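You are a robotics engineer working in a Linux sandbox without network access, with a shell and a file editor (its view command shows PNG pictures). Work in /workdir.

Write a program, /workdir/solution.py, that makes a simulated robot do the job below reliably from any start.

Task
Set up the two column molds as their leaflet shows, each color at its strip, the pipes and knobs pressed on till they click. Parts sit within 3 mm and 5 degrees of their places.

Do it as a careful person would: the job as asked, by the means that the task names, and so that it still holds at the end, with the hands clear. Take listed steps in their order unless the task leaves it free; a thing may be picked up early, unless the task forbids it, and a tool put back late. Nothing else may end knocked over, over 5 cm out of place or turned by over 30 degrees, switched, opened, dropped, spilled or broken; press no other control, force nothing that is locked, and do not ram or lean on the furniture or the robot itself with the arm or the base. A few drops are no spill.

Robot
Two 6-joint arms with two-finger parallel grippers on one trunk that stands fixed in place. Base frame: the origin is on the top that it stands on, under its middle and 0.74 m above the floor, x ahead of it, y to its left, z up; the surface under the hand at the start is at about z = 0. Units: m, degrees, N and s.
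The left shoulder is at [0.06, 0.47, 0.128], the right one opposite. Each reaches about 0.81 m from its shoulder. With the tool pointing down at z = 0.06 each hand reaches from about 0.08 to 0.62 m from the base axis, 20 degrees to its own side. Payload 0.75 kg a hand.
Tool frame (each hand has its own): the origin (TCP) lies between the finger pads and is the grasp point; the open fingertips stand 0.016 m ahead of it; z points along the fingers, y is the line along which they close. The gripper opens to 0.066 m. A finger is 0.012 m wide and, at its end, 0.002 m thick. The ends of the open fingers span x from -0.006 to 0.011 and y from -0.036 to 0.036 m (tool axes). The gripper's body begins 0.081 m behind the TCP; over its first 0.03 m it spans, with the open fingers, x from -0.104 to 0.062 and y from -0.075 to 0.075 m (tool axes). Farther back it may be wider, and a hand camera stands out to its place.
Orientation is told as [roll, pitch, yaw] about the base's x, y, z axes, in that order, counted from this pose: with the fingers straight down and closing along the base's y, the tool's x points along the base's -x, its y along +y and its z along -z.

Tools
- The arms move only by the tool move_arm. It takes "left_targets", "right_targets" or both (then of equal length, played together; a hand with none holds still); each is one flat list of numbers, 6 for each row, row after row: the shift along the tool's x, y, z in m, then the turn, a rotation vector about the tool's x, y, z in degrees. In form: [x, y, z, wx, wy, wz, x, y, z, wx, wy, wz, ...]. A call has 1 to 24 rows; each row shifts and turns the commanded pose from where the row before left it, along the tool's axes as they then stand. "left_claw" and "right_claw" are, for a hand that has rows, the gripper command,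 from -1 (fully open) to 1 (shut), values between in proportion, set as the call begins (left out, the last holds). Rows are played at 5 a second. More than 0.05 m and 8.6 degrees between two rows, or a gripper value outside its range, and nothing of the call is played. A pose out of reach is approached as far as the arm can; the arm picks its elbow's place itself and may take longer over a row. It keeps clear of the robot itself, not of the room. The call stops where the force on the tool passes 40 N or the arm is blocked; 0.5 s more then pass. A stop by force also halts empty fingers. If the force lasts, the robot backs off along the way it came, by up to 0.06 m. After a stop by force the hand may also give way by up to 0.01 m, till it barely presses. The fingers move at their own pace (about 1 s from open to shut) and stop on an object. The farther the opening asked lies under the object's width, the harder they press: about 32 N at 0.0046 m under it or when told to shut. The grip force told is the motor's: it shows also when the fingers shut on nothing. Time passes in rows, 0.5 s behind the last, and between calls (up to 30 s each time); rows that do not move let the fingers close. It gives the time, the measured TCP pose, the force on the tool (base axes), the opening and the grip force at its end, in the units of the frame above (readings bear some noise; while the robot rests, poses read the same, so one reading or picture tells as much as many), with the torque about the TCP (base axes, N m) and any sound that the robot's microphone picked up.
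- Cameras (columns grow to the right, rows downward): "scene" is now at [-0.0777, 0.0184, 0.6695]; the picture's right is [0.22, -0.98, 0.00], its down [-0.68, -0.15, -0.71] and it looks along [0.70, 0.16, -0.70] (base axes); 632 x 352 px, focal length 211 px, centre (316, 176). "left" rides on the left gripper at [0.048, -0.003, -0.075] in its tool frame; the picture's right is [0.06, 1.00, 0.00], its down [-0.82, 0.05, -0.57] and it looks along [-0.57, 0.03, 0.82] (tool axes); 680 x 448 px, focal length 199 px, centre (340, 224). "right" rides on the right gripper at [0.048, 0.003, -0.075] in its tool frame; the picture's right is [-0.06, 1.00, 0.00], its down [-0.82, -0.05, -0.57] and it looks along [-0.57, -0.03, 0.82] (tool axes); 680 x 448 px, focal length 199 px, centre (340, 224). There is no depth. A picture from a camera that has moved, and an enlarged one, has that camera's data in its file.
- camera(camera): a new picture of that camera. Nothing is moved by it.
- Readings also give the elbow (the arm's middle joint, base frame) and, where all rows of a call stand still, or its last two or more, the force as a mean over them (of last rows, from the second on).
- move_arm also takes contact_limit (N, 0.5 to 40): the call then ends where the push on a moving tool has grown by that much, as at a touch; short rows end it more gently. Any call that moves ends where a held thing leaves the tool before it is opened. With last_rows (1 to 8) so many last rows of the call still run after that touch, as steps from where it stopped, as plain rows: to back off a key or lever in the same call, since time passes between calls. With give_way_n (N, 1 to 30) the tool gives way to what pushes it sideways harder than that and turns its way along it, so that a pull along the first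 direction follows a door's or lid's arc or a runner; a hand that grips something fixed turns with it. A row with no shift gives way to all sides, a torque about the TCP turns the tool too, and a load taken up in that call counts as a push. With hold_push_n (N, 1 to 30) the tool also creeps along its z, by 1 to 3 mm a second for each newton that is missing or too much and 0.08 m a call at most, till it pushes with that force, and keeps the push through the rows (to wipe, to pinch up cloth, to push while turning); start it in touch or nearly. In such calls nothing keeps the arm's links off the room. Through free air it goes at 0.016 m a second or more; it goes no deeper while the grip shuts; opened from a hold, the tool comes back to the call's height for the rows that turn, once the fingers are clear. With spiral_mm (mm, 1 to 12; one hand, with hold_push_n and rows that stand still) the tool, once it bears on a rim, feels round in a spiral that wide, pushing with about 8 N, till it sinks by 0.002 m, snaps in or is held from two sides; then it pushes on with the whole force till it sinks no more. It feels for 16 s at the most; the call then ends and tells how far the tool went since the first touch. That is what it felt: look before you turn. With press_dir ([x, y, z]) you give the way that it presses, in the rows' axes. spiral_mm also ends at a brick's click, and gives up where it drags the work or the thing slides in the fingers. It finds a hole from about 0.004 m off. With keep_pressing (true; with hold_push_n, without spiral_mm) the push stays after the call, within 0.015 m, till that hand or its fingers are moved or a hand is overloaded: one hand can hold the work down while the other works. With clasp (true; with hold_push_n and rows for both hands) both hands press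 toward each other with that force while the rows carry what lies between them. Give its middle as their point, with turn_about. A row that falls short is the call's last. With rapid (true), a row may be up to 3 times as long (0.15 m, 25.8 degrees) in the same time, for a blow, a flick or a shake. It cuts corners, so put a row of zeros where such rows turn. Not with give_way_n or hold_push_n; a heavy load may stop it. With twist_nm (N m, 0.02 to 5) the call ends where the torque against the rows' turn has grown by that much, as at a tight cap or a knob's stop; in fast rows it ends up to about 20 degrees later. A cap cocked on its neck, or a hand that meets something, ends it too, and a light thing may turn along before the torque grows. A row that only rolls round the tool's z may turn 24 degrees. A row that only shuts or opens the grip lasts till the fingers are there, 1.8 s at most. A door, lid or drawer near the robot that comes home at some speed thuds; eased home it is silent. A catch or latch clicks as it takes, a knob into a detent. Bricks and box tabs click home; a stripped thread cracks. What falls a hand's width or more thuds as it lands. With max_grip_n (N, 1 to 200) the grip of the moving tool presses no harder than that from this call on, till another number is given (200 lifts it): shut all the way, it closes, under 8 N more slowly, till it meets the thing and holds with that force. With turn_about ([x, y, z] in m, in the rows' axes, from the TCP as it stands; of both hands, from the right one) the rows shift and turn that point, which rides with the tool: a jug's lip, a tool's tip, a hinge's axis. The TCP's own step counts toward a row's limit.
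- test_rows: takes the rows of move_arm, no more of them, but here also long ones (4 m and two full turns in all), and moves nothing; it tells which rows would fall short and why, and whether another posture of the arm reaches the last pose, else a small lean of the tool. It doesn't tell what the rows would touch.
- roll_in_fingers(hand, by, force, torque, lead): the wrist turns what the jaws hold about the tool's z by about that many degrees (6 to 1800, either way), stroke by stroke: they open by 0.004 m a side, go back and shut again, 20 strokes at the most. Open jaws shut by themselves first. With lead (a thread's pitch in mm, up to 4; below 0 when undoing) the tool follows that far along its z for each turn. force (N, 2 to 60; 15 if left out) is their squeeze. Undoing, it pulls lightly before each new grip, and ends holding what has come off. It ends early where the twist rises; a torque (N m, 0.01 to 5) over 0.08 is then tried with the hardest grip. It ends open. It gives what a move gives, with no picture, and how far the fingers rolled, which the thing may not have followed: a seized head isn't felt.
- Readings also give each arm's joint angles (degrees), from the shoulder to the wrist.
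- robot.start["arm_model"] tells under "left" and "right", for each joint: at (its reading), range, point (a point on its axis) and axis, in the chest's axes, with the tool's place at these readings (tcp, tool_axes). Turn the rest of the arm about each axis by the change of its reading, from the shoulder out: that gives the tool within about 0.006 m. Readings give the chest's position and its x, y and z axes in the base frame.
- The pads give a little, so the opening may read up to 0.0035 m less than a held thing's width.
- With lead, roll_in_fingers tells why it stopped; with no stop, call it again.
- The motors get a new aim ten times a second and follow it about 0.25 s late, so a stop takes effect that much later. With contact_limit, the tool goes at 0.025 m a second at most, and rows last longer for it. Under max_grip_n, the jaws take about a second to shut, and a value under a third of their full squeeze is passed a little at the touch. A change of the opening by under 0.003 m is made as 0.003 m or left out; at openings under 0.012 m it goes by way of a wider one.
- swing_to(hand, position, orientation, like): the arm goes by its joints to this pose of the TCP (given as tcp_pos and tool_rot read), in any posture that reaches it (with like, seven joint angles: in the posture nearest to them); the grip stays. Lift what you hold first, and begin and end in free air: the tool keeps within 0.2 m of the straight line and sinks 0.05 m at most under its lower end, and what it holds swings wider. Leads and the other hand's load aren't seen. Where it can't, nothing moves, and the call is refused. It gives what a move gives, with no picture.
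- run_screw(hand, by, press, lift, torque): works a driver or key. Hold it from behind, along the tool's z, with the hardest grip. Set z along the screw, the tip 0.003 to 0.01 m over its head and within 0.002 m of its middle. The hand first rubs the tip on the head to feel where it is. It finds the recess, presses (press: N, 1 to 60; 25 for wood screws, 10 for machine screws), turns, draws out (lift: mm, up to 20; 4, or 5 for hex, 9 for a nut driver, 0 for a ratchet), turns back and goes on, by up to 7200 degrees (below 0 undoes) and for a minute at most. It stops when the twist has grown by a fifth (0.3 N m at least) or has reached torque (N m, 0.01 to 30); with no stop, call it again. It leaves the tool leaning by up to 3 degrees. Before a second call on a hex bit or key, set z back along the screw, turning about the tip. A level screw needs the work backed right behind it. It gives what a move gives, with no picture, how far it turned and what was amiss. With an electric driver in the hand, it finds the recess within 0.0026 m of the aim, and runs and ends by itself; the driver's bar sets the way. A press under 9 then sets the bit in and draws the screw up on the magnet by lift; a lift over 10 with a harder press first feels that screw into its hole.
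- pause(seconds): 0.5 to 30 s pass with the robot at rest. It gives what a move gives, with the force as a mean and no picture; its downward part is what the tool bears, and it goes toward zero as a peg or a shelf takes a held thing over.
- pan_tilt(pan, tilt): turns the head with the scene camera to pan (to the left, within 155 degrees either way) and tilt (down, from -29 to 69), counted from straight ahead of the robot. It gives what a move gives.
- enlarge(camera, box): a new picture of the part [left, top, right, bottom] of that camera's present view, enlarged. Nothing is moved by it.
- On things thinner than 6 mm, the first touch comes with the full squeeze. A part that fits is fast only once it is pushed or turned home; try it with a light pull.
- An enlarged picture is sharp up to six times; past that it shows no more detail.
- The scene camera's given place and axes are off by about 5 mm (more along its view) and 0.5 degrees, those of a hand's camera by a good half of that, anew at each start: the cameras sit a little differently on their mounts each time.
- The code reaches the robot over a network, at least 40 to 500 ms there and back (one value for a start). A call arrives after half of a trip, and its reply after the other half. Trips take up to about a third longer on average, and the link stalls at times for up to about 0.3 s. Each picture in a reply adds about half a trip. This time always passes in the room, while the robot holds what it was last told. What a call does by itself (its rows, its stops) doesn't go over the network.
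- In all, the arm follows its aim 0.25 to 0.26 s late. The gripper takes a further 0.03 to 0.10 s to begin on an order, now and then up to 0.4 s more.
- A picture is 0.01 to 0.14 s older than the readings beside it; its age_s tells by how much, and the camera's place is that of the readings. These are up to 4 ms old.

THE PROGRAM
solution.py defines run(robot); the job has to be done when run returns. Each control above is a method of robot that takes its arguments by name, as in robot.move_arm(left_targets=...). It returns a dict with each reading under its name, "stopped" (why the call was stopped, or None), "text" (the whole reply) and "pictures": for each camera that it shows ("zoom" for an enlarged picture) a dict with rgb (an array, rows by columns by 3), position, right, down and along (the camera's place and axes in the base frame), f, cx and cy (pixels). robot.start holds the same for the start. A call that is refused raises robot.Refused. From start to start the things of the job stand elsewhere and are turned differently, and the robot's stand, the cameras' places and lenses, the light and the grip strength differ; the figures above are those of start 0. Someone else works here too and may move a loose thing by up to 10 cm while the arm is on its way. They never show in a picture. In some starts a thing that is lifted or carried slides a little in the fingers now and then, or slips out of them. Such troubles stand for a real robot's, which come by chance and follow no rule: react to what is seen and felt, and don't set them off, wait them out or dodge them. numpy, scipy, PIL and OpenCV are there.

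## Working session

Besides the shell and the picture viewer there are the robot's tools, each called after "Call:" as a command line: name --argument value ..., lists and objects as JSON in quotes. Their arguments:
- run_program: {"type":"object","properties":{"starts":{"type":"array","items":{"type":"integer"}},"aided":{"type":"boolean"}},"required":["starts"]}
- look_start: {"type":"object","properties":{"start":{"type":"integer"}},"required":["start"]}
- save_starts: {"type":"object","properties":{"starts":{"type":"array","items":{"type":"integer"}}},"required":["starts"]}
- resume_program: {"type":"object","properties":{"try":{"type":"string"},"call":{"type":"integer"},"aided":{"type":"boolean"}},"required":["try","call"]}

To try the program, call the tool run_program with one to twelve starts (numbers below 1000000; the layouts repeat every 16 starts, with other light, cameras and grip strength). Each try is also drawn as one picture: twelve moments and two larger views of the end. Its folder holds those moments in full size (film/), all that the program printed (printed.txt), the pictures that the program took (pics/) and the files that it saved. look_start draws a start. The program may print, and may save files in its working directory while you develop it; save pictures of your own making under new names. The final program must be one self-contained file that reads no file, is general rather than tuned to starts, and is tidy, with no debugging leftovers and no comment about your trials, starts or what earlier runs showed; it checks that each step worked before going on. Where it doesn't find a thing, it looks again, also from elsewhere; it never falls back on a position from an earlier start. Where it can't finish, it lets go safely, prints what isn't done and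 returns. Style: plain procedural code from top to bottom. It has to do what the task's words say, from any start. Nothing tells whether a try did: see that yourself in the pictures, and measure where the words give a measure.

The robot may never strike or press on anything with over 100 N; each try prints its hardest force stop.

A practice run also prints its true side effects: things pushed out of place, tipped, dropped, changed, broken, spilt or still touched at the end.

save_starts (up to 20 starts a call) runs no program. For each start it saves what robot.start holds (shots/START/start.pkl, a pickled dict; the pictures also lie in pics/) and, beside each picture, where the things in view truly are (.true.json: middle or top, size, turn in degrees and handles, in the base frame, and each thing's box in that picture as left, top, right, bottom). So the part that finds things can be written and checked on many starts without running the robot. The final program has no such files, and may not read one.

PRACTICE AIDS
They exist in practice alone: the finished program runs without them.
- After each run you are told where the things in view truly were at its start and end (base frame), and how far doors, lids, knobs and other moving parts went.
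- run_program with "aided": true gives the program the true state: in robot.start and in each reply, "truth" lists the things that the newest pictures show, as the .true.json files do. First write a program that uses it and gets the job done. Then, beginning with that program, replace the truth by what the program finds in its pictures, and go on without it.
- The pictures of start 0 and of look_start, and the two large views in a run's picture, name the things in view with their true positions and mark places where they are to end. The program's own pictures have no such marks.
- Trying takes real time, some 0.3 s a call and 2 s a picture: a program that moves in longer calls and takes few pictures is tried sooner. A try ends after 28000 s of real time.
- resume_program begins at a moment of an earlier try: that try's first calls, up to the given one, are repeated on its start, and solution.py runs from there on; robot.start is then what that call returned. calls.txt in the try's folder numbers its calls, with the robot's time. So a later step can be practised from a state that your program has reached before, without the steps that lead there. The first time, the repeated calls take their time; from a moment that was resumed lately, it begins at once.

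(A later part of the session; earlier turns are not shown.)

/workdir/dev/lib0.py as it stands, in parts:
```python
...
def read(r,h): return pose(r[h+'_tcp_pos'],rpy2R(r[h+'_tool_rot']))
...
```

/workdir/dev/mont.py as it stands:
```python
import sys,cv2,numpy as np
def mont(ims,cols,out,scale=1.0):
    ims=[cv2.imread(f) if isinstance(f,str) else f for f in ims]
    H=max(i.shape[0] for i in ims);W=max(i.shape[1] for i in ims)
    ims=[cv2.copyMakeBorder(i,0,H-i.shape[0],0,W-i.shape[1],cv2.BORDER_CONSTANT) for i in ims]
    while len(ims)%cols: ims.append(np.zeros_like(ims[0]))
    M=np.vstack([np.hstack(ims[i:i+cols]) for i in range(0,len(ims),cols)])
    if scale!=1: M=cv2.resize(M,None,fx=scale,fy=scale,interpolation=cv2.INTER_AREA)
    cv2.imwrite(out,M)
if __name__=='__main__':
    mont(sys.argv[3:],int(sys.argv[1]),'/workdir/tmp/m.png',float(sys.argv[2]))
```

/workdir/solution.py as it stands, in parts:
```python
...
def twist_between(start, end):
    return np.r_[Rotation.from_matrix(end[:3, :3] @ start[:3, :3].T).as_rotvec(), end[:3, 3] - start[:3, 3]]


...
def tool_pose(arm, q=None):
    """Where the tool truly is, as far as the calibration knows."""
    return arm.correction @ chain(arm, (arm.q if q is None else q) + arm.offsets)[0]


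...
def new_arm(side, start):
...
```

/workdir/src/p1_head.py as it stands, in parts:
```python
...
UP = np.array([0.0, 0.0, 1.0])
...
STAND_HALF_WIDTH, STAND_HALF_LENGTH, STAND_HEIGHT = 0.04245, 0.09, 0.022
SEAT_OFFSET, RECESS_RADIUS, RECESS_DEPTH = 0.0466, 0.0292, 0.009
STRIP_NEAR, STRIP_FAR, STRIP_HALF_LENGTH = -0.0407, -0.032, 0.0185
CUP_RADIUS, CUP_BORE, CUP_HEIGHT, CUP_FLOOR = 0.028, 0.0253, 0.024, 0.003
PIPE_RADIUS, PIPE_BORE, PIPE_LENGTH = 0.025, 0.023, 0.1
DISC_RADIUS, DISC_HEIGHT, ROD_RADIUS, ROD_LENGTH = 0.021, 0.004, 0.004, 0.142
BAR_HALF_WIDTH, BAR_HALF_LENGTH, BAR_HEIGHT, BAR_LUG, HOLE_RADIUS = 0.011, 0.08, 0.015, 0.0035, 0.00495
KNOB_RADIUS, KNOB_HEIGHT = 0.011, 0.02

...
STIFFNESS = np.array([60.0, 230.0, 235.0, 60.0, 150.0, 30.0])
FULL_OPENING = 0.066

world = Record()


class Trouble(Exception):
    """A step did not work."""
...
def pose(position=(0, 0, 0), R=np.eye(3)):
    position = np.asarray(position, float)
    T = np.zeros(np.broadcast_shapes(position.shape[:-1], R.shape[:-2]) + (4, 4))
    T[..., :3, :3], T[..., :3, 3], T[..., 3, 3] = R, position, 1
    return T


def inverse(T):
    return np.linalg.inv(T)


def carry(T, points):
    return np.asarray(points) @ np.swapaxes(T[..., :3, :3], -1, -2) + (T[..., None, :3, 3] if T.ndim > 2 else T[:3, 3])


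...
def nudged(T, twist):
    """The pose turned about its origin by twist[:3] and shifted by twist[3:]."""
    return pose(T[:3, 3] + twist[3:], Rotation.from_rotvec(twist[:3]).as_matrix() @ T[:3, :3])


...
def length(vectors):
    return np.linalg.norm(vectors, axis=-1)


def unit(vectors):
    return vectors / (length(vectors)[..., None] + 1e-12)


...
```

View /workdir/tmp/m.png

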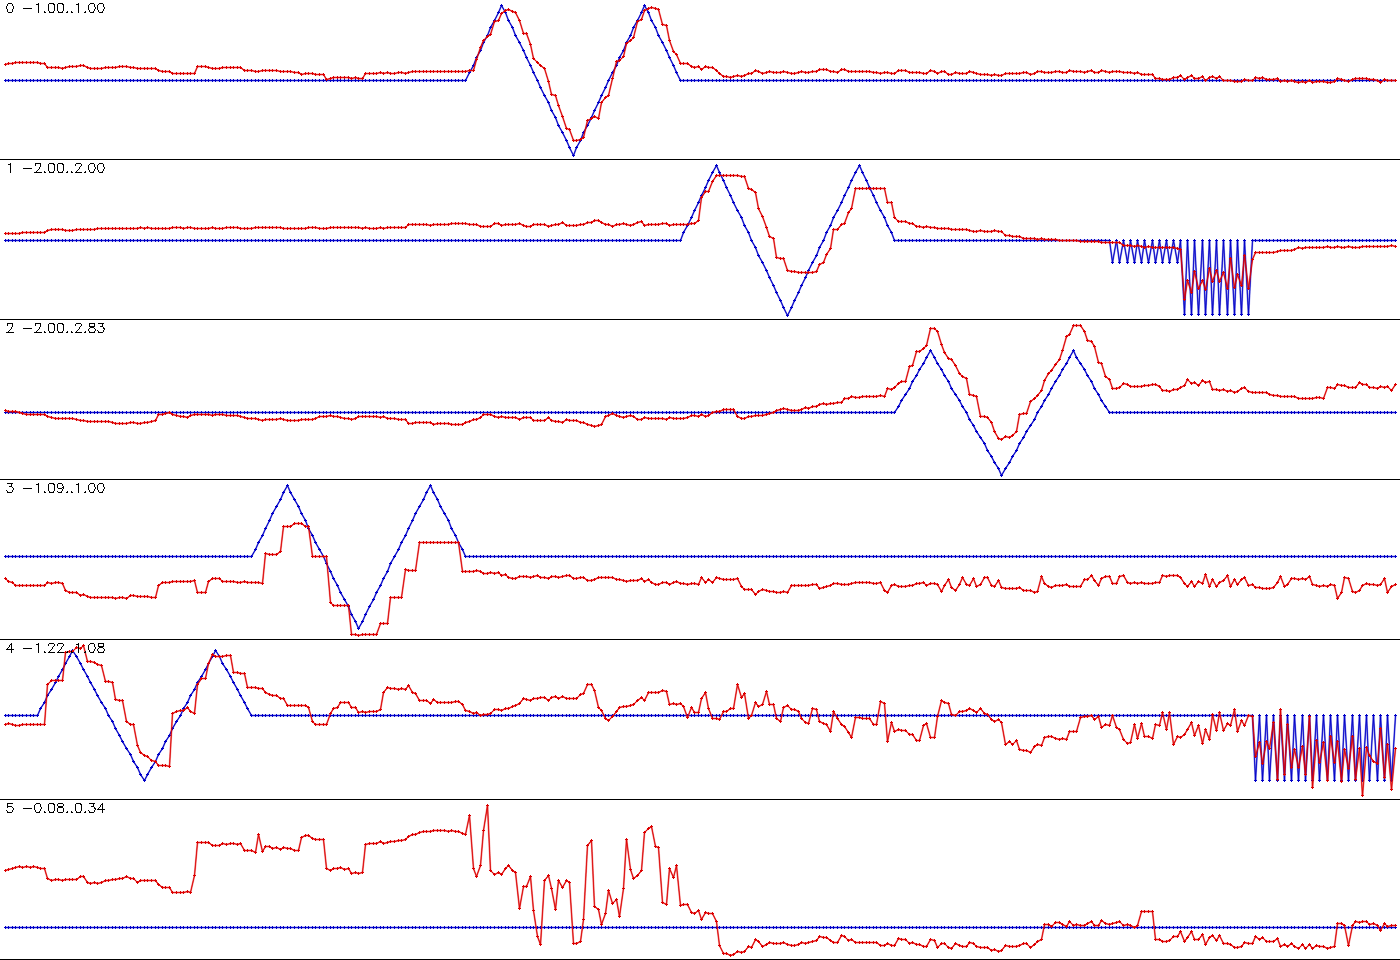

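```bash
cd /workdir; python3 - <<'E'
import pickle,numpy as np,sys
import solution as s
np.set_printoptions(precision=2,suppress=True,linewidth=200)
D=np.pi/180
L=pickle.load(open('runs/009_start9/L.pkl','rb'))
A=np.array([l[1] for l in L]);Q=np.array([l[2] for l in L])
arm=s.new_arm('left',pickle.load(open('shots/9/start.pkl','rb')))
print(A[0]/D)
for i in list(range(11,130))+list(range(352,366)):
    dq=(Q[i]-Q[i-1])/D
    if np.abs(dq).max()>0.1:
        T=s.tool_pose(arm,Q[i]);e=s.twist_between(s.tool_pose(arm,A[i]),T)
        print(i,L[i][0][:3],'dq',dq,'err',e[:3]/D,e[3:]*1000)
E
```

```text
[53.88 19.92 68.16  0.   91.92  3.88]
12 j4 dq [-0.06  0.04 -0.04  0.04  0.62 -0.03] err [ 0.48 -0.1  -0.02] [-0.03 -0.08 -1.46]
17 j4 dq [ 0.01 -0.01  0.02 -0.11  0.43  0.  ] err [ 0.49 -0.23 -0.02] [ 0.41 -0.06 -1.2 ]
23 j4 dq [-0.03  0.   -0.03 -0.03 -0.25 -0.02] err [ 0.53 -0.31 -0.01] [ 0.81  0.04 -0.84]
28 j4 dq [ 0.01  0.    0.   -0.01 -0.24  0.01] err [ 0.7  -0.19 -0.01] [ 0.4   0.55 -0.94]
31 j4 dq [-0.    0.01 -0.03 -0.01 -0.26  0.  ] err [ 0.68 -0.21 -0.02] [ 0.48  0.42 -0.79]
34 j4 dq [ 0.01 -0.01 -0.   -0.01 -0.33  0.01] err [ 0.65 -0.25 -0.02] [ 0.51  0.25 -0.75]
37 j4 dq [-0.02  0.01 -0.02 -0.02 -0.32 -0.01] err [ 0.59 -0.26 -0.  ] [ 0.8   0.19 -0.81]
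38 j4 dq [ 0.01  0.   -0.01  0.   -0.11  0.  ] err [ 0.58 -0.27 -0.  ] [ 0.78  0.11 -0.81]
43 j4 dq [-0.02 -0.    0.19  0.17 -0.05 -0.01] err [ 0.31 -0.26  0.  ] [ 0.94 -0.71 -2.24]
47 j4 dq [-0.03  0.02 -0.05  0.01  0.8  -0.02] err [0.61 0.02 0.02] [ 0.26  0.5  -2.38]
54 j4 dq [ 0.09 -0.02  0.01 -0.17  0.45  0.09] err [ 0.49 -0.27  0.08] [ 0.6  -0.24 -2.16]
57 j4 dq [-0.    0.01  0.01  0.16  0.23  0.  ] err [ 0.42 -0.12  0.08] [ 0.17 -0.53 -2.26]
58 j4 dq [-0.02  0.01 -0.04  0.05  0.13 -0.01] err [ 0.39 -0.09  0.08] [ 0.18 -0.58 -2.12]
64 j4 dq [ 0.   -0.    0.01 -0.01 -0.25  0.  ] err [ 0.53 -0.05  0.08] [-0.06 -0.18 -2.15]
68 j4 dq [-0.01  0.01 -0.04 -0.01 -0.22 -0.  ] err [ 0.59 -0.02  0.1 ] [ 0.11  0.28 -1.64]
73 j3 dq [ 0.01 -0.01  0.05  0.41 -0.05  0.01] err [ 0.6  -0.01  0.1 ] [ 0.05  0.27 -1.56]
78 j3 dq [-0.   -0.01 -0.03  0.35  0.    0.01] err [ 0.56 -0.18  0.12] [ 0.73  0.27 -1.34]
79 j3 dq [-0.    0.   -0.   -0.01 -0.11 -0.  ] err [ 0.54 -0.32  0.13] [ 1.28  0.19 -1.34]
86 j3 dq [-0.   -0.01  0.01 -0.41 -0.21 -0.01] err [ 0.2  -0.22  0.18] [ 1.11 -0.9  -1.59]
91 j3 dq [ 0.01  0.01  0.02 -0.64  0.17 -0.  ] err [ 0.48 -0.19  0.15] [ 1.42  0.34 -2.11]
97 j3 dq [-0.02 -0.01 -0.02 -0.41 -0.07 -0.02] err [ 0.38 -0.08  0.14] [ 1.06 -0.01 -1.63]
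105 j3 dq [ 0.01  0.02 -0.01  0.16  0.03  0.01] err [ 0.54 -0.27  0.16] [ 1.19  0.18 -1.92]
106 j3 dq [-0.01 -0.02  0.02  0.    0.27 -0.01] err [ 0.82 -0.18  0.17] [ 0.92  1.26 -1.89]
108 j3 dq [-0.    0.01 -0.02  0.35 -0.03  0.  ] err [ 0.72 -0.06  0.17] [ 0.55  0.84 -1.67]
112 j3 dq [-0.01  0.   -0.    0.4  -0.01  0.  ] err [ 0.7  -0.08  0.18] [ 0.65  0.79 -1.59]
113 j3 dq [ 0.02  0.09 -0.13 -0.02  0.06  0.01] err [ 0.79 -0.17  0.17] [ 1.06  0.68 -1.63]
116 j3 dq [-0.   -0.01 -0.01  0.4  -0.1   0.01] err [ 0.56 -0.21  0.17] [ 1.12 -0.07 -1.62]
128 j3 dq [ 0.    0.   -0.   -0.4  -0.04 -0.01] err [ 0.37 -0.1   0.16] [ 0.77 -0.85 -1.58]
352 q5  dq [ 0.01 -0.01 -0.02 -0.01 -0.32  0.  ] err [ 0.72 -0.02 -0.04] [-1.01  3.59 -0.69]
353 q5  dq [-0.02  0.    0.    0.    0.33 -0.01] err [ 0.19 -0.4  -0.04] [ 0.47  1.8  -0.71]
355 q5  dq [-0.    0.01 -0.03  0.01  0.39 -0.  ] err [ 0.34 -0.28 -0.04] [ 0.05  2.33 -0.28]
356 q5  dq [ 0.01  0.01  0.    0.08 -0.87  0.01] err [ 0.42 -0.13 -0.04] [-0.5   2.49 -0.41]
357 q5  dq [-0.04  0.03 -0.02  0.07  1.07 -0.02] err [ 0.44 -0.03 -0.03] [-0.52  2.67 -0.52]
358 q5  dq [ 0.01  0.   -0.01 -0.13 -1.    0.01] err [ 0.51 -0.14 -0.02] [-0.19  2.84 -0.47]
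359 q5  dq [-0.    0.01  0.01  0.02  0.78 -0.  ] err [ 0.33 -0.24 -0.03] [ 0.22  2.17 -0.6 ]
360 q5  dq [ 0.01 -0.   -0.01  0.08 -0.67  0.01] err [ 0.54  0.02 -0.03] [-0.73  2.89 -0.58]
361 q5  dq [-0.01  0.01 -0.    0.    0.28 -0.01] err [-0.04 -0.4  -0.03] [ 0.85  0.91 -0.63]
362 q5  dq [-0.01  0.05 -0.04 -0.02 -0.28 -0.01] err [ 0.57  0.02 -0.01] [-0.36  2.89 -0.86]
363 q5  dq [ 0.02 -0.01 -0.01  0.02  0.32  0.01] err [-0.02 -0.38 -0.03] [ 0.85  0.78 -0.68]
364 q5  dq [-0.02  0.01  0.01 -0.02 -0.42 -0.01] err [ 0.49 -0.04 -0.02] [-0.16  2.59 -0.85]
365 q5  dq [ 0.02  0.01 -0.03  0.04  0.89  0.01] err [ 0.35 -0.09 -0.03] [-0.13  2.   -0.75]
```

```bash
cd /workdir
python3 - <<'E'
import pickle,cv2,sys,numpy as np
sys.path.insert(0,'dev');from mont import mont
L=pickle.load(open('runs/005_start8/log.pkl','rb'))
print([(i,l['cam'],l['tag'],l['box'] is not None) for i,l in enumerate(L)])
mont([L[i]['pic']['rgb'][:,:,::-1].copy() for i in (0,1,6,7)],2,'tmp/m.png',1.0)
E
```

```text
[(0, 'left', 'open', False), (1, 'left', 'openz', True), (2, 'left', 'open', False), (3, 'left', 'openz', True), (4, 'left', 'open', False), (5, 'left', 'openz', True), (6, 'left', 'open', False), (7, 'left', 'openz', True), (8, 'left', 'open', False), (9, 'left', 'openz', True), (10, 'left', 'open', False), (11, 'left', 'openz', True), (12, 'scene', 'grip', False), (13, 'scene', 'gripz', True), (14, 'scene', 'grip', False), (15, 'scene', 'gripz', True), (16, 'scene', 'grip', False), (17, 'scene', 'gripz', True), (18, 'scene', 'grip', False), (19, 'scene', 'gripz', True), (20, 'left', 'knob', False), (21, 'left', 'knob', True), (22, 'left', 'knob', False), (23, 'left', 'knob', True), (24, 'left', 'bar', False), (25, 'left', 'bar', True), (26, 'left', 'bar', False), (27, 'left', 'bar', True), (28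, 'left', 'bar', False), (29, 'left', 'bar', True), (30, 'left', 'cup', False), (31, 'left', 'cup', True), (32, 'left', 'cup', False), (33, 'left', 'cup', True), (34, 'left', 'cup', False), (35, 'left', 'cup', True)]
```

View /workdir/tmp/m.png

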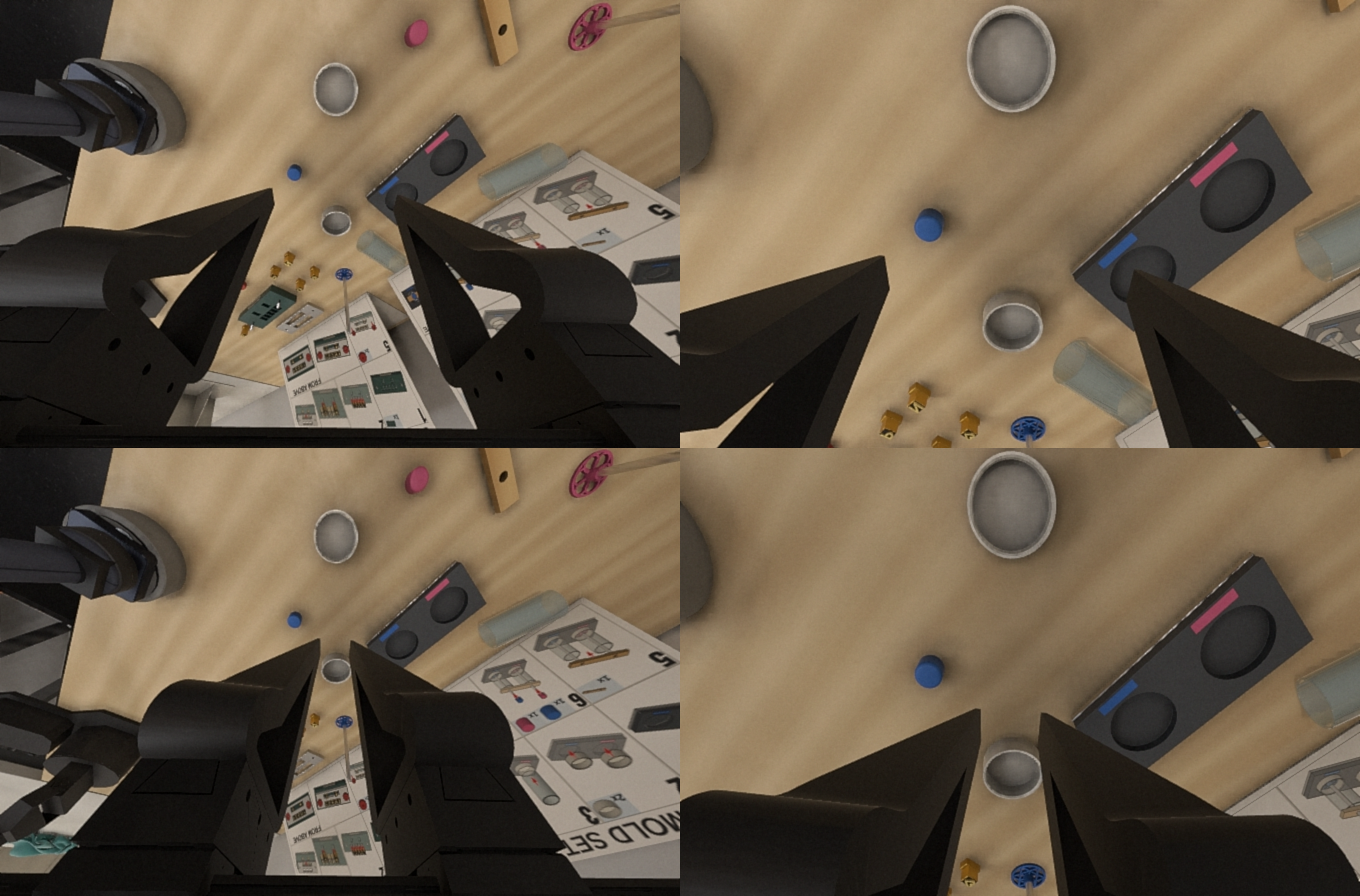

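```bash
cd /workdir; python3 - <<'E'
s=open('src/p1_head.py').read()
s=s.replace("FULL_OPENING = 0.066\n","""FULL_OPENING = 0.066

# A finger is a wedge: half width and thickness at its tip, and how both grow towards its root.
TIP_REACH, TIP_HALF_WIDTH, TIP_THICKNESS = 0.016, 0.006, 0.002
FINGER_WIDENING, FINGER_THICKENING, FINGER_LENGTH = 0.37, 0.355, 0.062
""")
s=s.replace("CUP_RADIUS, CUP_BORE, CUP_HEIGHT, CUP_FLOOR = 0.028, 0.0253, 0.024, 0.003","CUP_RADIUS, CUP_MOUTH, CUP_HEIGHT, CUP_FLOOR = 0.028, 0.0262, 0.024, 0.003")
s=s.replace("KNOB_RADIUS, KNOB_HEIGHT = 0.011, 0.02","KNOB_RADIUS, KNOB_HEIGHT, KNOB_ROUNDING = 0.011, 0.02, 0.002")
open('src/p1_head.py','w').write(s)
E
cat > src/p3_edges.py <<'E'


# ---------------------------------------------------------------- shapes


def new_body(kind, T, colour=None, **more):
    return Record(kind=kind, T=T, colour=colour, placed=False, **more)


def line(start, end, step):
    """Points along a straight edge, each followed by the edge's direction."""
    start, end = np.array(start, float), np.array(end, float)
    count = int(np.clip(length(end - start) / step, 2, 100))
    return np.c_[start + np.outer((np.arange(count) + 0.5) / count, end - start), np.tile(unit(end - start), (count, 1))]


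def ring(radius, z, step, y=0.0):
    a = np.linspace(0, 2 * np.pi, int(np.clip(2 * np.pi * radius / step, 16, 160)), endpoint=False)
    return np.c_[radius * np.cos(a), y + radius * np.sin(a), z + 0 * a, -np.sin(a), np.cos(a), 0 * a]


def rectangle(x0, x1, y0, y1, z, step):
    corners = [(x0, y0, z), (x1, y0, z), (x1, y1, z), (x0, y1, z)]
    return np.vstack([line(corners[i - 1], corners[i], step) for i in range(4)])


def flanks(radius, z0, z1, eye, step):
    """The two sides of a cylinder as seen from eye."""
    distance = length(eye[:2])
    if distance < 1.05 * radius:
        return np.zeros((0, 6))
    angles = np.arctan2(eye[1], eye[0]) + np.array([1, -1]) * np.arccos(radius / distance)
    return np.vstack([line([x, y, z0], [x, y, z1], step) for x, y in radius * np.c_[np.cos(angles), np.sin(angles)]])


def rounded_end(radius, top, rounding, eye, step):
    """The outline of a cylinder's rounded upper edge as seen from eye."""
    edge = ring(radius - rounding, top - rounding, step)
    outward, sight = unit(edge[:, :3] * [1, 1, 0]), unit(eye - edge[:, :3])
    normal = unit(outward * sight[:, 2:] - UP * (outward * sight).sum(1, keepdims=True))
    edge[:, :3] += rounding * normal
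    return edge[(normal[:, 2] > 0) & (sight[:, 2] > 0)]


def finger_corner(opening, side, back, across, outer):
    """A point on one of a finger's long edges, at the distance back from its tip."""
    return [across * (TIP_HALF_WIDTH + back * FINGER_WIDENING),
            side * (opening / 2 + outer * (TIP_THICKNESS + back * FINGER_THICKENING)), TIP_REACH - back]


def outline(body, eye, step):
    """The edges of a body that may show from eye, in the body's frame."""
    if body.kind == "stand":
        edges = [rectangle(-STAND_HALF_WIDTH, STAND_HALF_WIDTH, -STAND_HALF_LENGTH, STAND_HALF_LENGTH, STAND_HEIGHT, step)]
        for y in (-SEAT_OFFSET, SEAT_OFFSET):
            edges += [ring(RECESS_RADIUS, STAND_HEIGHT, step, y),
                      rectangle(STRIP_NEAR, STRIP_FAR, y - STRIP_HALF_LENGTH, y + STRIP_HALF_LENGTH, STAND_HEIGHT, step)]
    elif body.kind == "cup":
        edges = [ring(CUP_RADIUS, CUP_HEIGHT, step), ring(CUP_MOUTH, CUP_HEIGHT, step), ring(CUP_RADIUS, 0, step),
                 flanks(CUP_RADIUS, 0, CUP_HEIGHT, eye, step)]
    elif body.kind == "pipe":
        edges = [ring(PIPE_RADIUS, 0, step), ring(PIPE_RADIUS, PIPE_LENGTH, step), flanks(PIPE_RADIUS, 0, PIPE_LENGTH, eye, step)]
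    elif body.kind == "screen":
        edges = [ring(DISC_RADIUS, 0, step), ring(DISC_RADIUS, DISC_HEIGHT, step),
                 flanks(ROD_RADIUS, 0.014, ROD_LENGTH - 0.002, eye, 2 * step), rounded_end(ROD_RADIUS, ROD_LENGTH, ROD_ROUNDING, eye, step / 2)]
    elif body.kind == "bar":
        edges = [rectangle(-BAR_HALF_WIDTH, BAR_HALF_WIDTH, -BAR_HALF_LENGTH, BAR_HALF_LENGTH, z, step) for z in (BAR_LUG, BAR_HEIGHT)]
        edges += [ring(HOLE_RADIUS, BAR_HEIGHT, step / 2, y) for y in (-SEAT_OFFSET, SEAT_OFFSET)]
    elif body.kind == "knob":
        edges = [ring(KNOB_RADIUS, 0, step), flanks(KNOB_RADIUS, 0, KNOB_HEIGHT - KNOB_ROUNDING, eye, step),
                 rounded_end(KNOB_RADIUS, KNOB_HEIGHT, KNOB_ROUNDING, eye, step)]
    else:
        pairs = [((0, -1, 0), (0, 1, 0)), ((0, -1, 0), (0.045, -1, 0)), ((0, 1, 1), (0.04, 1, 1))]
        edges = [line(finger_corner(body.opening, side, *a), finger_corner(body.opening, side, *b), step)
                 for side in (-1, 1) for a, b in pairs]
    return np.vstack(edges)


def box_planes(low, high):
    return np.c_[np.vstack([np.eye(3), -np.eye(3)]), np.r_[high, np.negative(low)]]


def opaque_parts(body):
    """What of a body blocks the view: convex solids as planes, and tubes as (bore, radius, foot, top)."""
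    if body.kind == "fingers":
        solids, half, spare = [], body.opening / 2, 0.001
        for side in (-1, 1):
            wide = TIP_HALF_WIDTH + FINGER_WIDENING * TIP_REACH + spare
            solids.append(np.array([[0, 0, 1, TIP_REACH + spare], [0, -side, 0, -half], [1, 0, FINGER_WIDENING, wide],
                                    [-1, 0, FINGER_WIDENING, wide], [1, 0, 0, 0.027], [-1, 0, 0, 0.03], [0, side, 0, half + 0.028],
                                    [0, side, FINGER_THICKENING, half + TIP_THICKNESS + FINGER_THICKENING * TIP_REACH + spare]]))
            solids.append(box_planes(*np.sort([[-0.025, side * half, -0.1], [0.025, side * (half + 0.027), -0.042]], 0)))
        return solids + [box_planes([-0.04, -0.075, -0.1], [0.03, 0.075, -0.072])], []
    return {
        "stand": ([box_planes([-STAND_HALF_WIDTH, -STAND_HALF_LENGTH, 0], [STAND_HALF_WIDTH, STAND_HALF_LENGTH, STAND_HEIGHT])], []),
        "cup": ([], [(CUP_MOUTH - 0.001, CUP_RADIUS, 0, CUP_HEIGHT), (0, CUP_RADIUS, 0, CUP_FLOOR)]),
        "pipe": ([], []),
        "screen": ([], [(0, DISC_RADIUS, 0, DISC_HEIGHT), (0, ROD_RADIUS, 0, ROD_LENGTH - ROD_ROUNDING)]),
        "bar": ([box_planes([-BAR_HALF_WIDTH, -BAR_HALF_LENGTH, BAR_LUG], [BAR_HALF_WIDTH, BAR_HALF_LENGTH, BAR_HEIGHT])], []),
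        "knob": ([], [(0, KNOB_RADIUS, 0, KNOB_HEIGHT - KNOB_ROUNDING)]),
    }[body.kind]


def cylinder_span(starts, ways, radius):
    """From where to where rays run inside an endless cylinder about z."""
    a, b = (ways[:, :2] ** 2).sum(1) + 1e-12, (starts[:, :2] * ways[:, :2]).sum(1)
    half = np.sqrt(np.maximum(b * b - a * ((starts[:, :2] ** 2).sum(1) - radius**2), 0))
    return (-b - half) / a, (-b + half) / a


def hidden(points, eye, bodies):
    """Which points lie behind one of the bodies."""
    blocked, skin = np.zeros(len(points), bool), 0.00025
    for body in bodies:
        starts = carry(inverse(body.T), points)
        ways = carry(inverse(body.T), eye) - starts + 1e-9
        solids, tubes = opaque_parts(body)
        for planes in solids:
            rate = ways @ planes[:, :3].T
            at = (planes[:, 3] - skin - starts @ planes[:, :3].T) / rate
            blocked |= np.where(rate < 0, at, 0).max(1, initial=0) < np.where(rate > 0, at, 1).min(1, initial=1)
        for bore, radius, foot, top in tubes:
            ends = np.sort([(foot + skin - starts[:, 2]) / ways[:, 2], (top - skin - starts[:, 2]) / ways[:, 2]], 0)
            enter, leave = cylinder_span(starts, ways, radius - skin)
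            enter, leave = np.maximum(np.maximum(enter, ends[0]), 0), np.minimum(np.minimum(leave, ends[1]), 1)
            bore_enter, bore_leave = cylinder_span(starts, ways, bore + skin if bore else 0)
            blocked |= (leave > enter) & ~((bore_enter <= enter) & (bore_leave >= leave))
    return blocked


# ---------------------------------------------------------------- pictures and edge fitting


def camera_pose(picture):
    u, _, vt = np.linalg.svd(np.c_[picture["right"], picture["down"], picture["along"]])
    return pose(picture["position"], u @ vt)


def new_view(picture, T):
    """A picture as lightness, yellowness and redness, with its camera."""
    red, green, blue = np.moveaxis(np.log(picture["rgb"].astype(np.float32) + 10), 2, 0)
    return Record(T=T, f=picture["f"], centre=np.array([picture["cx"], picture["cy"]]), size=np.array(red.shape[::-1]),
                  tones=np.dstack([(red + green + blue) / 3, (red + green) / 2 - blue, red - green]), blurred={}, riders=[]
                  , rgb=picture["rgb"]  #D
                  )


def project(view, points):
    seen = (np.asarray(points) - view.T[:3, 3]) @ view.T[:3, :3]
    return view.centre + view.f * seen[..., :2] / np.maximum(seen[..., 2:], 1e-4)


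def in_frame(view, pixels):
    return np.all((pixels > 2) & (pixels < view.size - 2), -1)


def blurred(view, sigma):
    if sigma not in view.blurred:
        view.blurred[sigma] = cv2.GaussianBlur(view.tones, (0, 0), sigma)
    return view.blurred[sigma]


def blockers(view, bodies):
    """The bodies together with those that ride with the view's camera."""
    return list(bodies) + [Record(**{**vars(body), "T": view.T @ T}) for body, T in view.riders
                           if not any(body is other for other in bodies)]


def visible_edges(view, body, bodies):
    """Edge points of a body that show in the view: in the body's frame, as pixels, and their normals there."""
    eye = carry(inverse(body.T), view.T[:3, 3])
    edges = outline(body, eye, 4 * length(eye) / view.f)
    points = carry(body.T, edges[:, :3])
    pixels = project(view, points)
    shown = in_frame(view, pixels) & (points[:, 2] > -0.002)
    if body.kind != "fingers":
        shown[shown] = ~hidden(points[shown], view.T[:3, 3], blockers(view, bodies))
    along = unit(project(view, points + 1e-4 * edges[:, 3:] @ body.T[:3, :3].T) - pixels)
    return edges[shown, :3], pixels[shown], along[shown, ::-1] * [1, -1]


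def nearest_edges(view, pixels, normals, sigma):
    """How far along each normal the likeliest edge of the picture lies, and how clear it is."""
    blur, reach = 0.7 if sigma < 3 else 1.2, int(2.5 * sigma + 2)
    offsets = np.arange(-reach, reach + 0.1, 0.5)
    grid = (pixels[:, None] + offsets[:, None] * normals[:, None] - 0.5).astype(np.float32)
    tones = cv2.remap(blurred(view, blur), grid[..., 0], grid[..., 1], cv2.INTER_LINEAR, borderMode=cv2.BORDER_REPLICATE)
    slope = length((tones[:, 2:] - tones[:, :-2]) * [1, 1.3, 1.3]) * (blur + 0.7) * 2.5
    before, at, after = slope[:, :-2], slope[:, 1:-1], slope[:, 2:]
    score = ((at >= after) & (at > before)) * at / (at + 0.25) * np.exp(-0.5 * (offsets[2:-2] / sigma) ** 2)
    best, found = (np.arange(len(score)), score.argmax(1)), score.max(1) > 0
    fine = 0.25 * (before - after)[best] / np.minimum((before - 2 * at + after)[best], -1e-9)
    return (offsets[2:-2][best[1]] + fine) * found, np.clip((at[best] - 0.04) / 0.15, 0, 1) * found


def loose(thing, turn, shift, axes=np.eye(3)):
    """Lets a body or camera move in a fit, by about these angles and distances along the axes."""
    frame = np.kron(np.eye(2), axes)
    spread = np.r_[np.broadcast_to(turn, 3), np.broadcast_to(shift, 3)]
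    return Record(thing=thing, start=thing.T, weight=frame @ np.diag(1 / spread**2) @ frame.T)


def fit(views, bodies, free, others=(), sigmas=(4, 2.5, 1.5, 1, 1)):
    """Moves the free things until the bodies' edges lie on those of the pictures.

    Each body is told how many of its edge points showed and what share of them found an edge.
    Returns the information matrix of the free things' twists.
    """
    slots = {id(entry.thing): slice(6 * i, 6 * i + 6) for i, entry in enumerate(free)}
    for sigma in sigmas:
        matches = []
        for view in views:
            for body in bodies:
                points, pixels, normals = visible_edges(view, body, [*bodies, *others])
                if len(points) >= 5:
                    offsets, clarity = nearest_edges(view, pixels, normals, sigma)
                    matches.append(Record(view=view, body=body, points=points, normals=normals, clarity=clarity,
                                          pixels=pixels + offsets[:, None] * normals))
        for tolerance in sigma * np.array([1, 0.6, 0.4]):
            A, b = np.zeros((6 * len(free), 6 * len(free))), np.zeros(6 * len(free))
            for entry in free:
                slot = slots[id(entry.thing)]
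                A[slot, slot] += entry.weight
                b[slot] -= entry.weight @ twist_between(entry.start, entry.thing.T)
            for match in matches:
                view, points = match.view, carry(match.body.T, match.points)
                match.misses = ((match.pixels - project(view, points)) * match.normals).sum(1)
                seen = carry(inverse(view.T), points)
                gain = np.c_[match.normals, -(match.normals * seen[:, :2]).sum(1) / seen[:, 2]]
                gain = gain * (view.f / seen[:, 2:]) @ view.T[:3, :3].T
                J = np.zeros((len(points), len(b)))
                for thing, sign in ((match.body, 1), (view, -1)):
                    if id(thing) in slots:
                        J[:, slots[id(thing)]] = sign * np.c_[np.cross(points - thing.T[:3, 3], gain), gain]
                weights = match.clarity / (1 + (match.misses / tolerance) ** 2) / sigma**2
                A += J.T @ (J * weights[:, None])
                b += J.T @ (weights * match.misses)
            step = np.linalg.solve(A, b)
            for entry in free:
                entry.thing.T = nudged(entry.thing.T, step[slots[id(entry.thing)]])
    for body in bodies:
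        hits = [(np.abs(match.misses) < 1) & (match.clarity > 0.15) for match in matches if match.body is body]
        body.shown = sum(map(len, hits))
        body.support = np.concatenate(hits).mean() if hits else 0.0
    return A


def best_shift(view, bodies, reach, others=()):
    """The shift in pixels that best lays the bodies' edges on the picture's."""
    edges = [visible_edges(view, body, [*bodies, *others]) for body in bodies]
    dx, dy = (cv2.Sobel(blurred(view, 1.0), -1, *order) / 8 for order in ((1, 0), (0, 1)))
    xx, xy, yy = (np.pad(product.sum(2), reach) for product in (dx * dx, dx * dy, dy * dy))
    total = np.zeros((2 * reach + 1, 2 * reach + 1), np.float32)
    for _, pixels, normals in edges:
        for (u, v), (a, b) in zip(pixels.astype(int), normals):
            window = np.s_[v:v + len(total), u:u + len(total)]
            across, whole = a * a * xx[window] + 2 * a * b * xy[window] + b * b * yy[window], xx[window] + yy[window]
            total += across**2 / ((whole + 0.0004) * (whole + 1e-6))
    return np.array(cv2.minMaxLoc(cv2.GaussianBlur(total, (0, 0), 1))[3]) - reach


def turn_view_onto(view, bodies, reach, others=()):
    """Turns the camera so that the bodies' edges come close to where the picture has them."""
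    ray = np.r_[(project(view, bodies[0].T[:3, 3]) - view.centre) / view.f, 1]
    found = ray + np.r_[best_shift(view, bodies, reach, others) / view.f, 0]
    view.T = nudged(view.T, np.r_[view.T[:3, :3] @ np.cross(unit(found), unit(ray)), 0, 0, 0])
E
sed -i 's/^DISC_RADIUS, DISC_HEIGHT, ROD_RADIUS, ROD_LENGTH = .*/DISC_RADIUS, DISC_HEIGHT = 0.021, 0.004\nROD_RADIUS, ROD_LENGTH, ROD_ROUNDING = 0.004, 0.142, 0.0012/' src/p1_head.py
cat > dev/tools.py <<'E'
import sys,pickle,glob,cv2,numpy as np,types
sys.path.insert(0,'/workdir/dev')
from mont import mont
np.set_printoptions(precision=3,suppress=True,linewidth=200)
def load():
    m=types.ModuleType('sol');src=''.join(open(f).read() for f in sorted(glob.glob('/workdir/src/p*.py')))
    src+='\ndef note(*a,**k): pass\ndef keep(*a,**k): pass\n'
    open('/workdir/tmp/sol.py','w').write(src)
    exec(compile(src,'/workdir/tmp/sol.py','exec'),m.__dict__);return m
def draw(s,v,bodies,others=(),k=1,crop=False,mask=False):
    im=cv2.resize(np.ascontiguousarray(v.rgb[:,:,::-1]),None,fx=k,fy=k,interpolation=cv2.INTER_CUBIC)
    U=[]
    for b in bodies:
        L,uv,n=s.visible_edges(v,b,[*bodies,*others]);U.append(uv)
        for u in uv: cv2.circle(im,tuple(map(int,((u*k-0.5)*16))),9,(0,255,0),-1,cv2.LINE_AA,4)
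    if crop and len(np.vstack(U)):
        U=np.vstack(U)*k;a=np.maximum(U.min(0)-20,0).astype(int);b=(U.max(0)+20).astype(int);im=im[a[1]:b[1],a[0]:b[0]]
    return im
def shape_fit(s,groups,free,names,sigmas=(3,2,1.5,1,1,1,1)):
    """groups: list of (view,bodies,others)"""
    slot={id(f.thing):6*i for i,f in enumerate(free)};N0=6*len(free);N=N0+len(names)
    for sigma in sigmas:
        A=np.zeros((N,N));y=np.zeros(N);A[range(N0,N),range(N0,N)]=[1/(0.1 if 'ENING' in n else 0.002)**2 for n in names];rs=[]
        for f in free:
            k=slot[id(f.thing)];A[k:k+6,k:k+6]+=f.weight;y[k:k+6]-=f.weight@s.twist_between(f.start,f.thing.T)
        for v,bodies,others in groups:
            cam=getattr(v,'cam',v);v.T=cam.T
            for b in bodies:
                L,uv,n=s.visible_edges(v,b,[*bodies,*others])
                if len(L)<5: continue
                r,w=s.nearest_edges(v,uv,n,sigma);P=s.carry(b.T,L);Q=s.carry(s.inverse(v.T),P)
                g=np.c_[n,-(n*Q[:,:2]).sum(1)/Q[:,2]]*(v.f/Q[:,2:])@v.T[:3,:3].T;J=np.zeros((len(P),N))
                for f,sg in((b,1),(cam,-1)):
                    if id(f) in slot: J[:,slot[id(f)]:slot[id(f)]+6]=sg*np.c_[np.cross(P-f.T[:3,3],g),g]
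                e=s.carry(s.inverse(b.T),v.T[:3,3]);st=4*np.linalg.norm(e)/v.f
                E0=s.outline(b,e,st)[:,:3];idx=np.abs(E0[None]-L[:,None]).sum(2).argmin(1)
                for j,nm in enumerate(names):
                    s.__dict__[nm]+=1e-8;E1=s.outline(b,e,st)[:,:3];s.__dict__[nm]-=1e-8
                    if len(E1)==len(E0): J[:,N0+j]=(((E1-E0)[idx]/1e-8)@b.T[:3,:3].T*g).sum(1)
                W=w/(1+(r/(sigma*0.6))**2);A+=J.T@(J*W[:,None]);y+=J.T@(W*r);rs.append(np.abs(r[w>.3]))
        d=np.linalg.solve(A,y)
        for f in free: f.thing.T=s.nudged(f.thing.T,d[slot[id(f.thing)]:slot[id(f.thing)]+6])
        for j,nm in enumerate(names): s.__dict__[nm]+=d[N0+j]
    print('med',np.median(np.concatenate(rs)).round(3),{k:round(float(s.__dict__[k])*1000,2) for k in names})
E
cat > dev/t6.py <<'E'
from tools import *
s=load();R=s.Record
L=pickle.load(open('runs/005_start8/log.pkl','rb'))
arm=s.new_arm('left',pickle.load(open('shots/8/start.pkl','rb')))
up=s.pose((0,0,1));cam=R(T=up@arm.lens);G=[]
for i in range(1,10,2):
    v=s.new_view(L[i]['pic'],cam.T);v.cam=cam
    G.append((v,[s.new_body('fingers',up,opening=L[i]['r']['left_grip_width'])],[]))
f=[s.loose(cam,0.35*s.DEG,0.005)]
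shape_fit(s,G,f,[],(12,8,6,4,3))
shape_fit(s,G,f,['FINGER_WIDENING','FINGER_THICKENING','TIP_THICKNESS'],(6,4,3,2,1,1,1))
print(s.twist_between(f[0].start,cam.T)*np.r_[[1/s.DEG]*3,[1000]*3])
mont([draw(s,v,b) for v,b,o in G[::3]],2,'tmp/m.png')
E
python3 dev/t6.py
```

```text
med 1.965 {}
med 0.995 {'FINGER_WIDENING': 338.96, 'FINGER_THICKENING': 2155.15, 'TIP_THICKNESS': -34.66}
[-3.456  1.824  0.484 -0.757 -3.712 -2.581]
```

View /workdir/tmp/m.png

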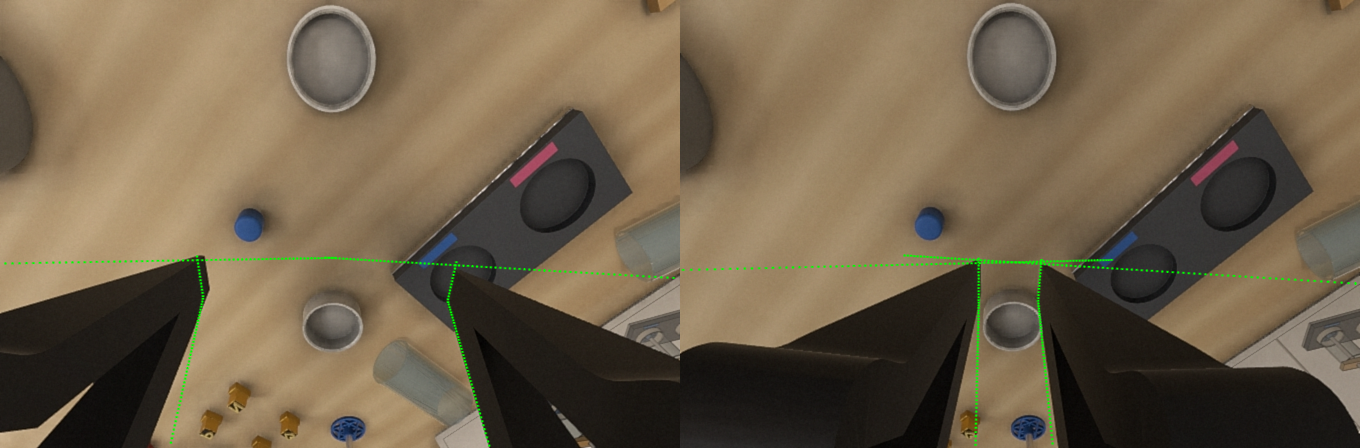

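```bash
cd /workdir; cat > dev/t6.py <<'E'
from tools import *
from scipy.optimize import least_squares
s=load();R=s.Record
L=pickle.load(open('runs/005_start8/log.pkl','rb'))
arm=s.new_arm('left',pickle.load(open('shots/8/start.pkl','rb')))
up=s.pose((0,0,1));cam=R(T=up@arm.lens);G=[]
for i in range(1,10,2):
    v=s.new_view(L[i]['pic'],cam.T);v.cam=cam
    G.append((v,[s.new_body('fingers',up,opening=L[i]['r']['left_grip_width'])],[]))
    print(v.f,v.centre,G[-1][1][0].opening,L[i]['box'])
mont([draw(s,v,b) for v,b,o in G[::3]],2,'tmp/m.png')
E
python3 dev/t6.py
```

```text
398.4 [340. 328.] 0.066 [170, 60, 510, 284]
398.4 [340. 328.] 0.05 [170, 60, 510, 284]
398.4 [340. 328.] 0.033 [170, 60, 510, 284]
398.4 [340. 328.] 0.016 [170, 60, 510, 284]
398.4 [340. 328.] 0.006 [170, 60, 510, 284]
```

View /workdir/tmp/m.png

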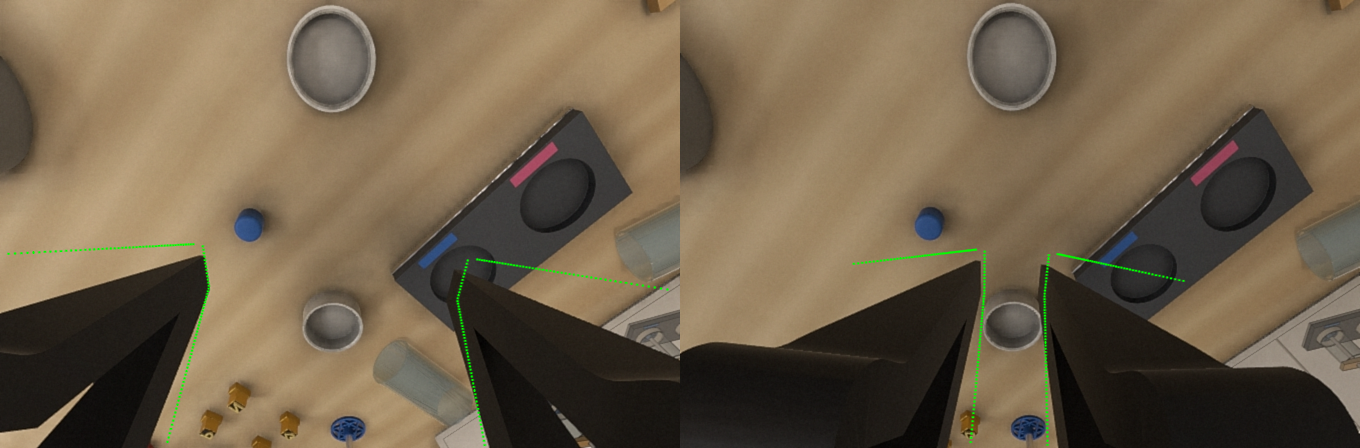

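```bash
cd /workdir; cat > dev/t6.py <<'E'
from tools import *
from scipy.optimize import least_squares
s=load();R=s.Record
L=pickle.load(open('runs/005_start8/log.pkl','rb'))
arm=s.new_arm('left',pickle.load(open('shots/8/start.pkl','rb')))
up=s.pose((0,0,1))
# free-form finger edges: far tip, near tip, far root, outer tip, outer root
s.__dict__.update(AX=-0.005,AZ=0.016,BX=0.004,BZ=0.016,CX=-0.024,DY=0.0015,EX=0.009,EY=0.013)
old=s.outline
def outline(b,eye,step):
    if b.kind!='fingers': return old(b,eye,step)
    h=b.opening/2;E=[]
    for d in(-1,1):
        E+=[s.line([s.AX,d*h,s.AZ],[s.BX,d*h,s.BZ],step),s.line([s.AX,d*h,s.AZ],[s.CX,d*h,-0.029],step),s.line([s.BX,d*(h+s.DY),s.BZ],[s.EX,d*(h+s.EY),-0.02],step)]
    return np.vstack(E)
s.outline=outline
cam=R(T=up@arm.lens);G=[]
for i in range(1,10,2):
    v=s.new_view(L[i]['pic'],cam.T);v.cam=cam
    G.append((v,[s.new_body('fingers',up,opening=L[i]['r']['left_grip_width'])],[]))
f=[s.loose(cam,0.1*s.DEG,0.005)]
shape_fit(s,G,f,['CX','EX','EY'],(20,12,8,6,4,3))
shape_fit(s,G,f,['CX','EX','EY','BX','DY'],(6,4,3,2,1,1,1))
print(s.twist_between(f[0].start,cam.T)*np.r_[[1/s.DEG]*3,[1000]*3])
ims=[draw(s,v,b) for v,b,o in G[::3]]
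G=[];f=[]
for n in range(16):
    st=pickle.load(open(f'shots/{n}/start.pkl','rb'))
    for side in('left','right'):
        arm=s.new_arm(side,st);v=s.new_view(st['pictures'][side],up@arm.lens);b=s.new_body('fingers',up,opening=st[side+'_grip_width'])
        f.append(s.loose(v,0.3*s.DEG,0.003));G.append((v,[b],[]))
        s.fit([v],[b],[f[-1]],sigmas=(10,7,5,3,2,1,1))
        if b.support<0.6: print(n,side,b.support);f.pop();G.pop()
E=np.array([s.twist_between(e.start,e.thing.T)*np.r_[[1/s.DEG]*3,[1000]*3] for e in f]);print(E.mean(0),E.std(0))
shape_fit(s,G,f,['CX','EX','EY','BX','DY','AX','AZ','BZ'],(1,1,1,1,1))
E=np.array([s.twist_between(e.start,e.thing.T)*np.r_[[1/s.DEG]*3,[1000]*3] for e in f]);print(E.mean(0),E.std(0))
mont(ims,2,'tmp/m.png')
E
python3 dev/t6.py
```

```text
med 0.314 {'CX': -11.08, 'EX': 11.3, 'EY': 17.24}
med 0.203 {'CX': -9.33, 'EX': 12.09, 'EY': 17.61, 'BX': 5.1, 'DY': 1.29}
[-0.081 -0.    -0.062  4.186  1.177 -4.236]
6 right 0.4727272727272727
7 left 0.49056603773584906
11 right 0.4519230769230769
13 left 0.5175438596491229
[ 0.013 -0.04  -0.039 -1.685  0.123 -0.265] [0.102 0.067 0.191 1.959 1.782 2.762]
med 0.133 {'CX': -9.63, 'EX': 15.5, 'EY': 12.39, 'BX': 7.41, 'DY': 1.31, 'AX': -2.45, 'AZ': 14.52, 'BZ': 14.42}
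[ 0.008 -0.    -0.062 -0.047  0.057  0.035] [0.237 0.116 0.226 1.886 1.472 3.057]
```

View /workdir/tmp/m.png

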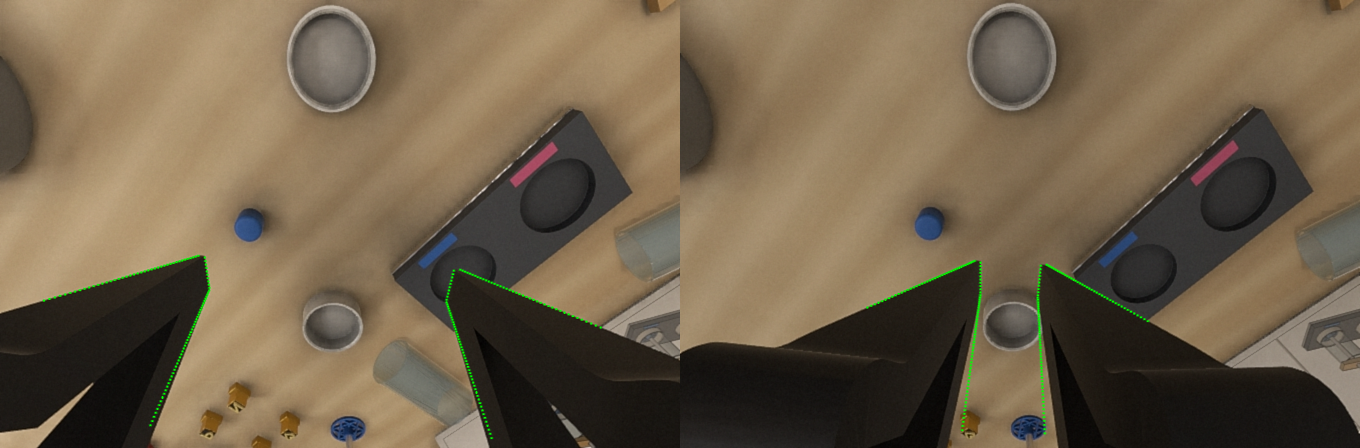

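```bash
cd /workdir; python3 - <<'E'
t=open('dev/t6.py').read()
t=t.replace("AX=-0.005,AZ=0.016,BX=0.004,BZ=0.016,CX=-0.024,DY=0.0015,EX=0.009,EY=0.013","AX=-0.0025,AZ=0.0145,BX=0.0074,BZ=0.0145,CX=-0.012,CY=0.002,DY=0.0013,EX=0.0146,EY=0.017")
t=t.replace("[s.CX,d*h,-0.029]","[s.CX,d*(h+s.CY),-0.029]").replace("['CX','EX','EY'],","['CX','CY','EX','EY'],").replace("['CX','EX','EY','BX','DY'],","['CX','CY','EX','EY','BX','DY'],")
t=t.replace("ims=[draw(s,v,b) for v,b,o in G[::3]]\nG=[];f=[]","G0=G[:]").replace("['CX','EX','EY','BX','DY','AX','AZ','BZ']","['CX','CY','EX','EY','BX','DY','AX','AZ','BZ']").replace("mont(ims,2","mont([draw(s,v,b) for v,b,o in G0[::3]],2")
open('dev/t6.py','w').write(t)
E
python3 dev/t6.py
```

```text
med 0.898 {'CX': -13.9, 'CY': 4.95, 'EX': 16.8, 'EY': 13.26}
med 0.464 {'CX': -14.79, 'CY': 4.74, 'EX': 15.87, 'EY': 15.96, 'BX': 8.8, 'DY': 0.24}
[-0.79   0.     0.304  7.206  0.209 -5.716]
4 left 0.5833333333333334
8 left 0.45098039215686275
10 right 0.5185185185185185
11 right 0.35185185185185186
[-0.016 -0.153 -0.019  0.948  0.158  0.109] [0.174 0.068 0.182 2.673 1.466 3.181]
med 0.135 {'CX': -17.24, 'CY': 4.28, 'EX': 14.98, 'EY': 16.42, 'BX': 8.11, 'DY': 1.44, 'AX': -1.8, 'AZ': 14.12, 'BZ': 14.07}
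[-0.007 -0.004 -0.052  0.174  0.114 -0.147] [0.111 0.078 0.222 2.757 1.547 3.388]
```

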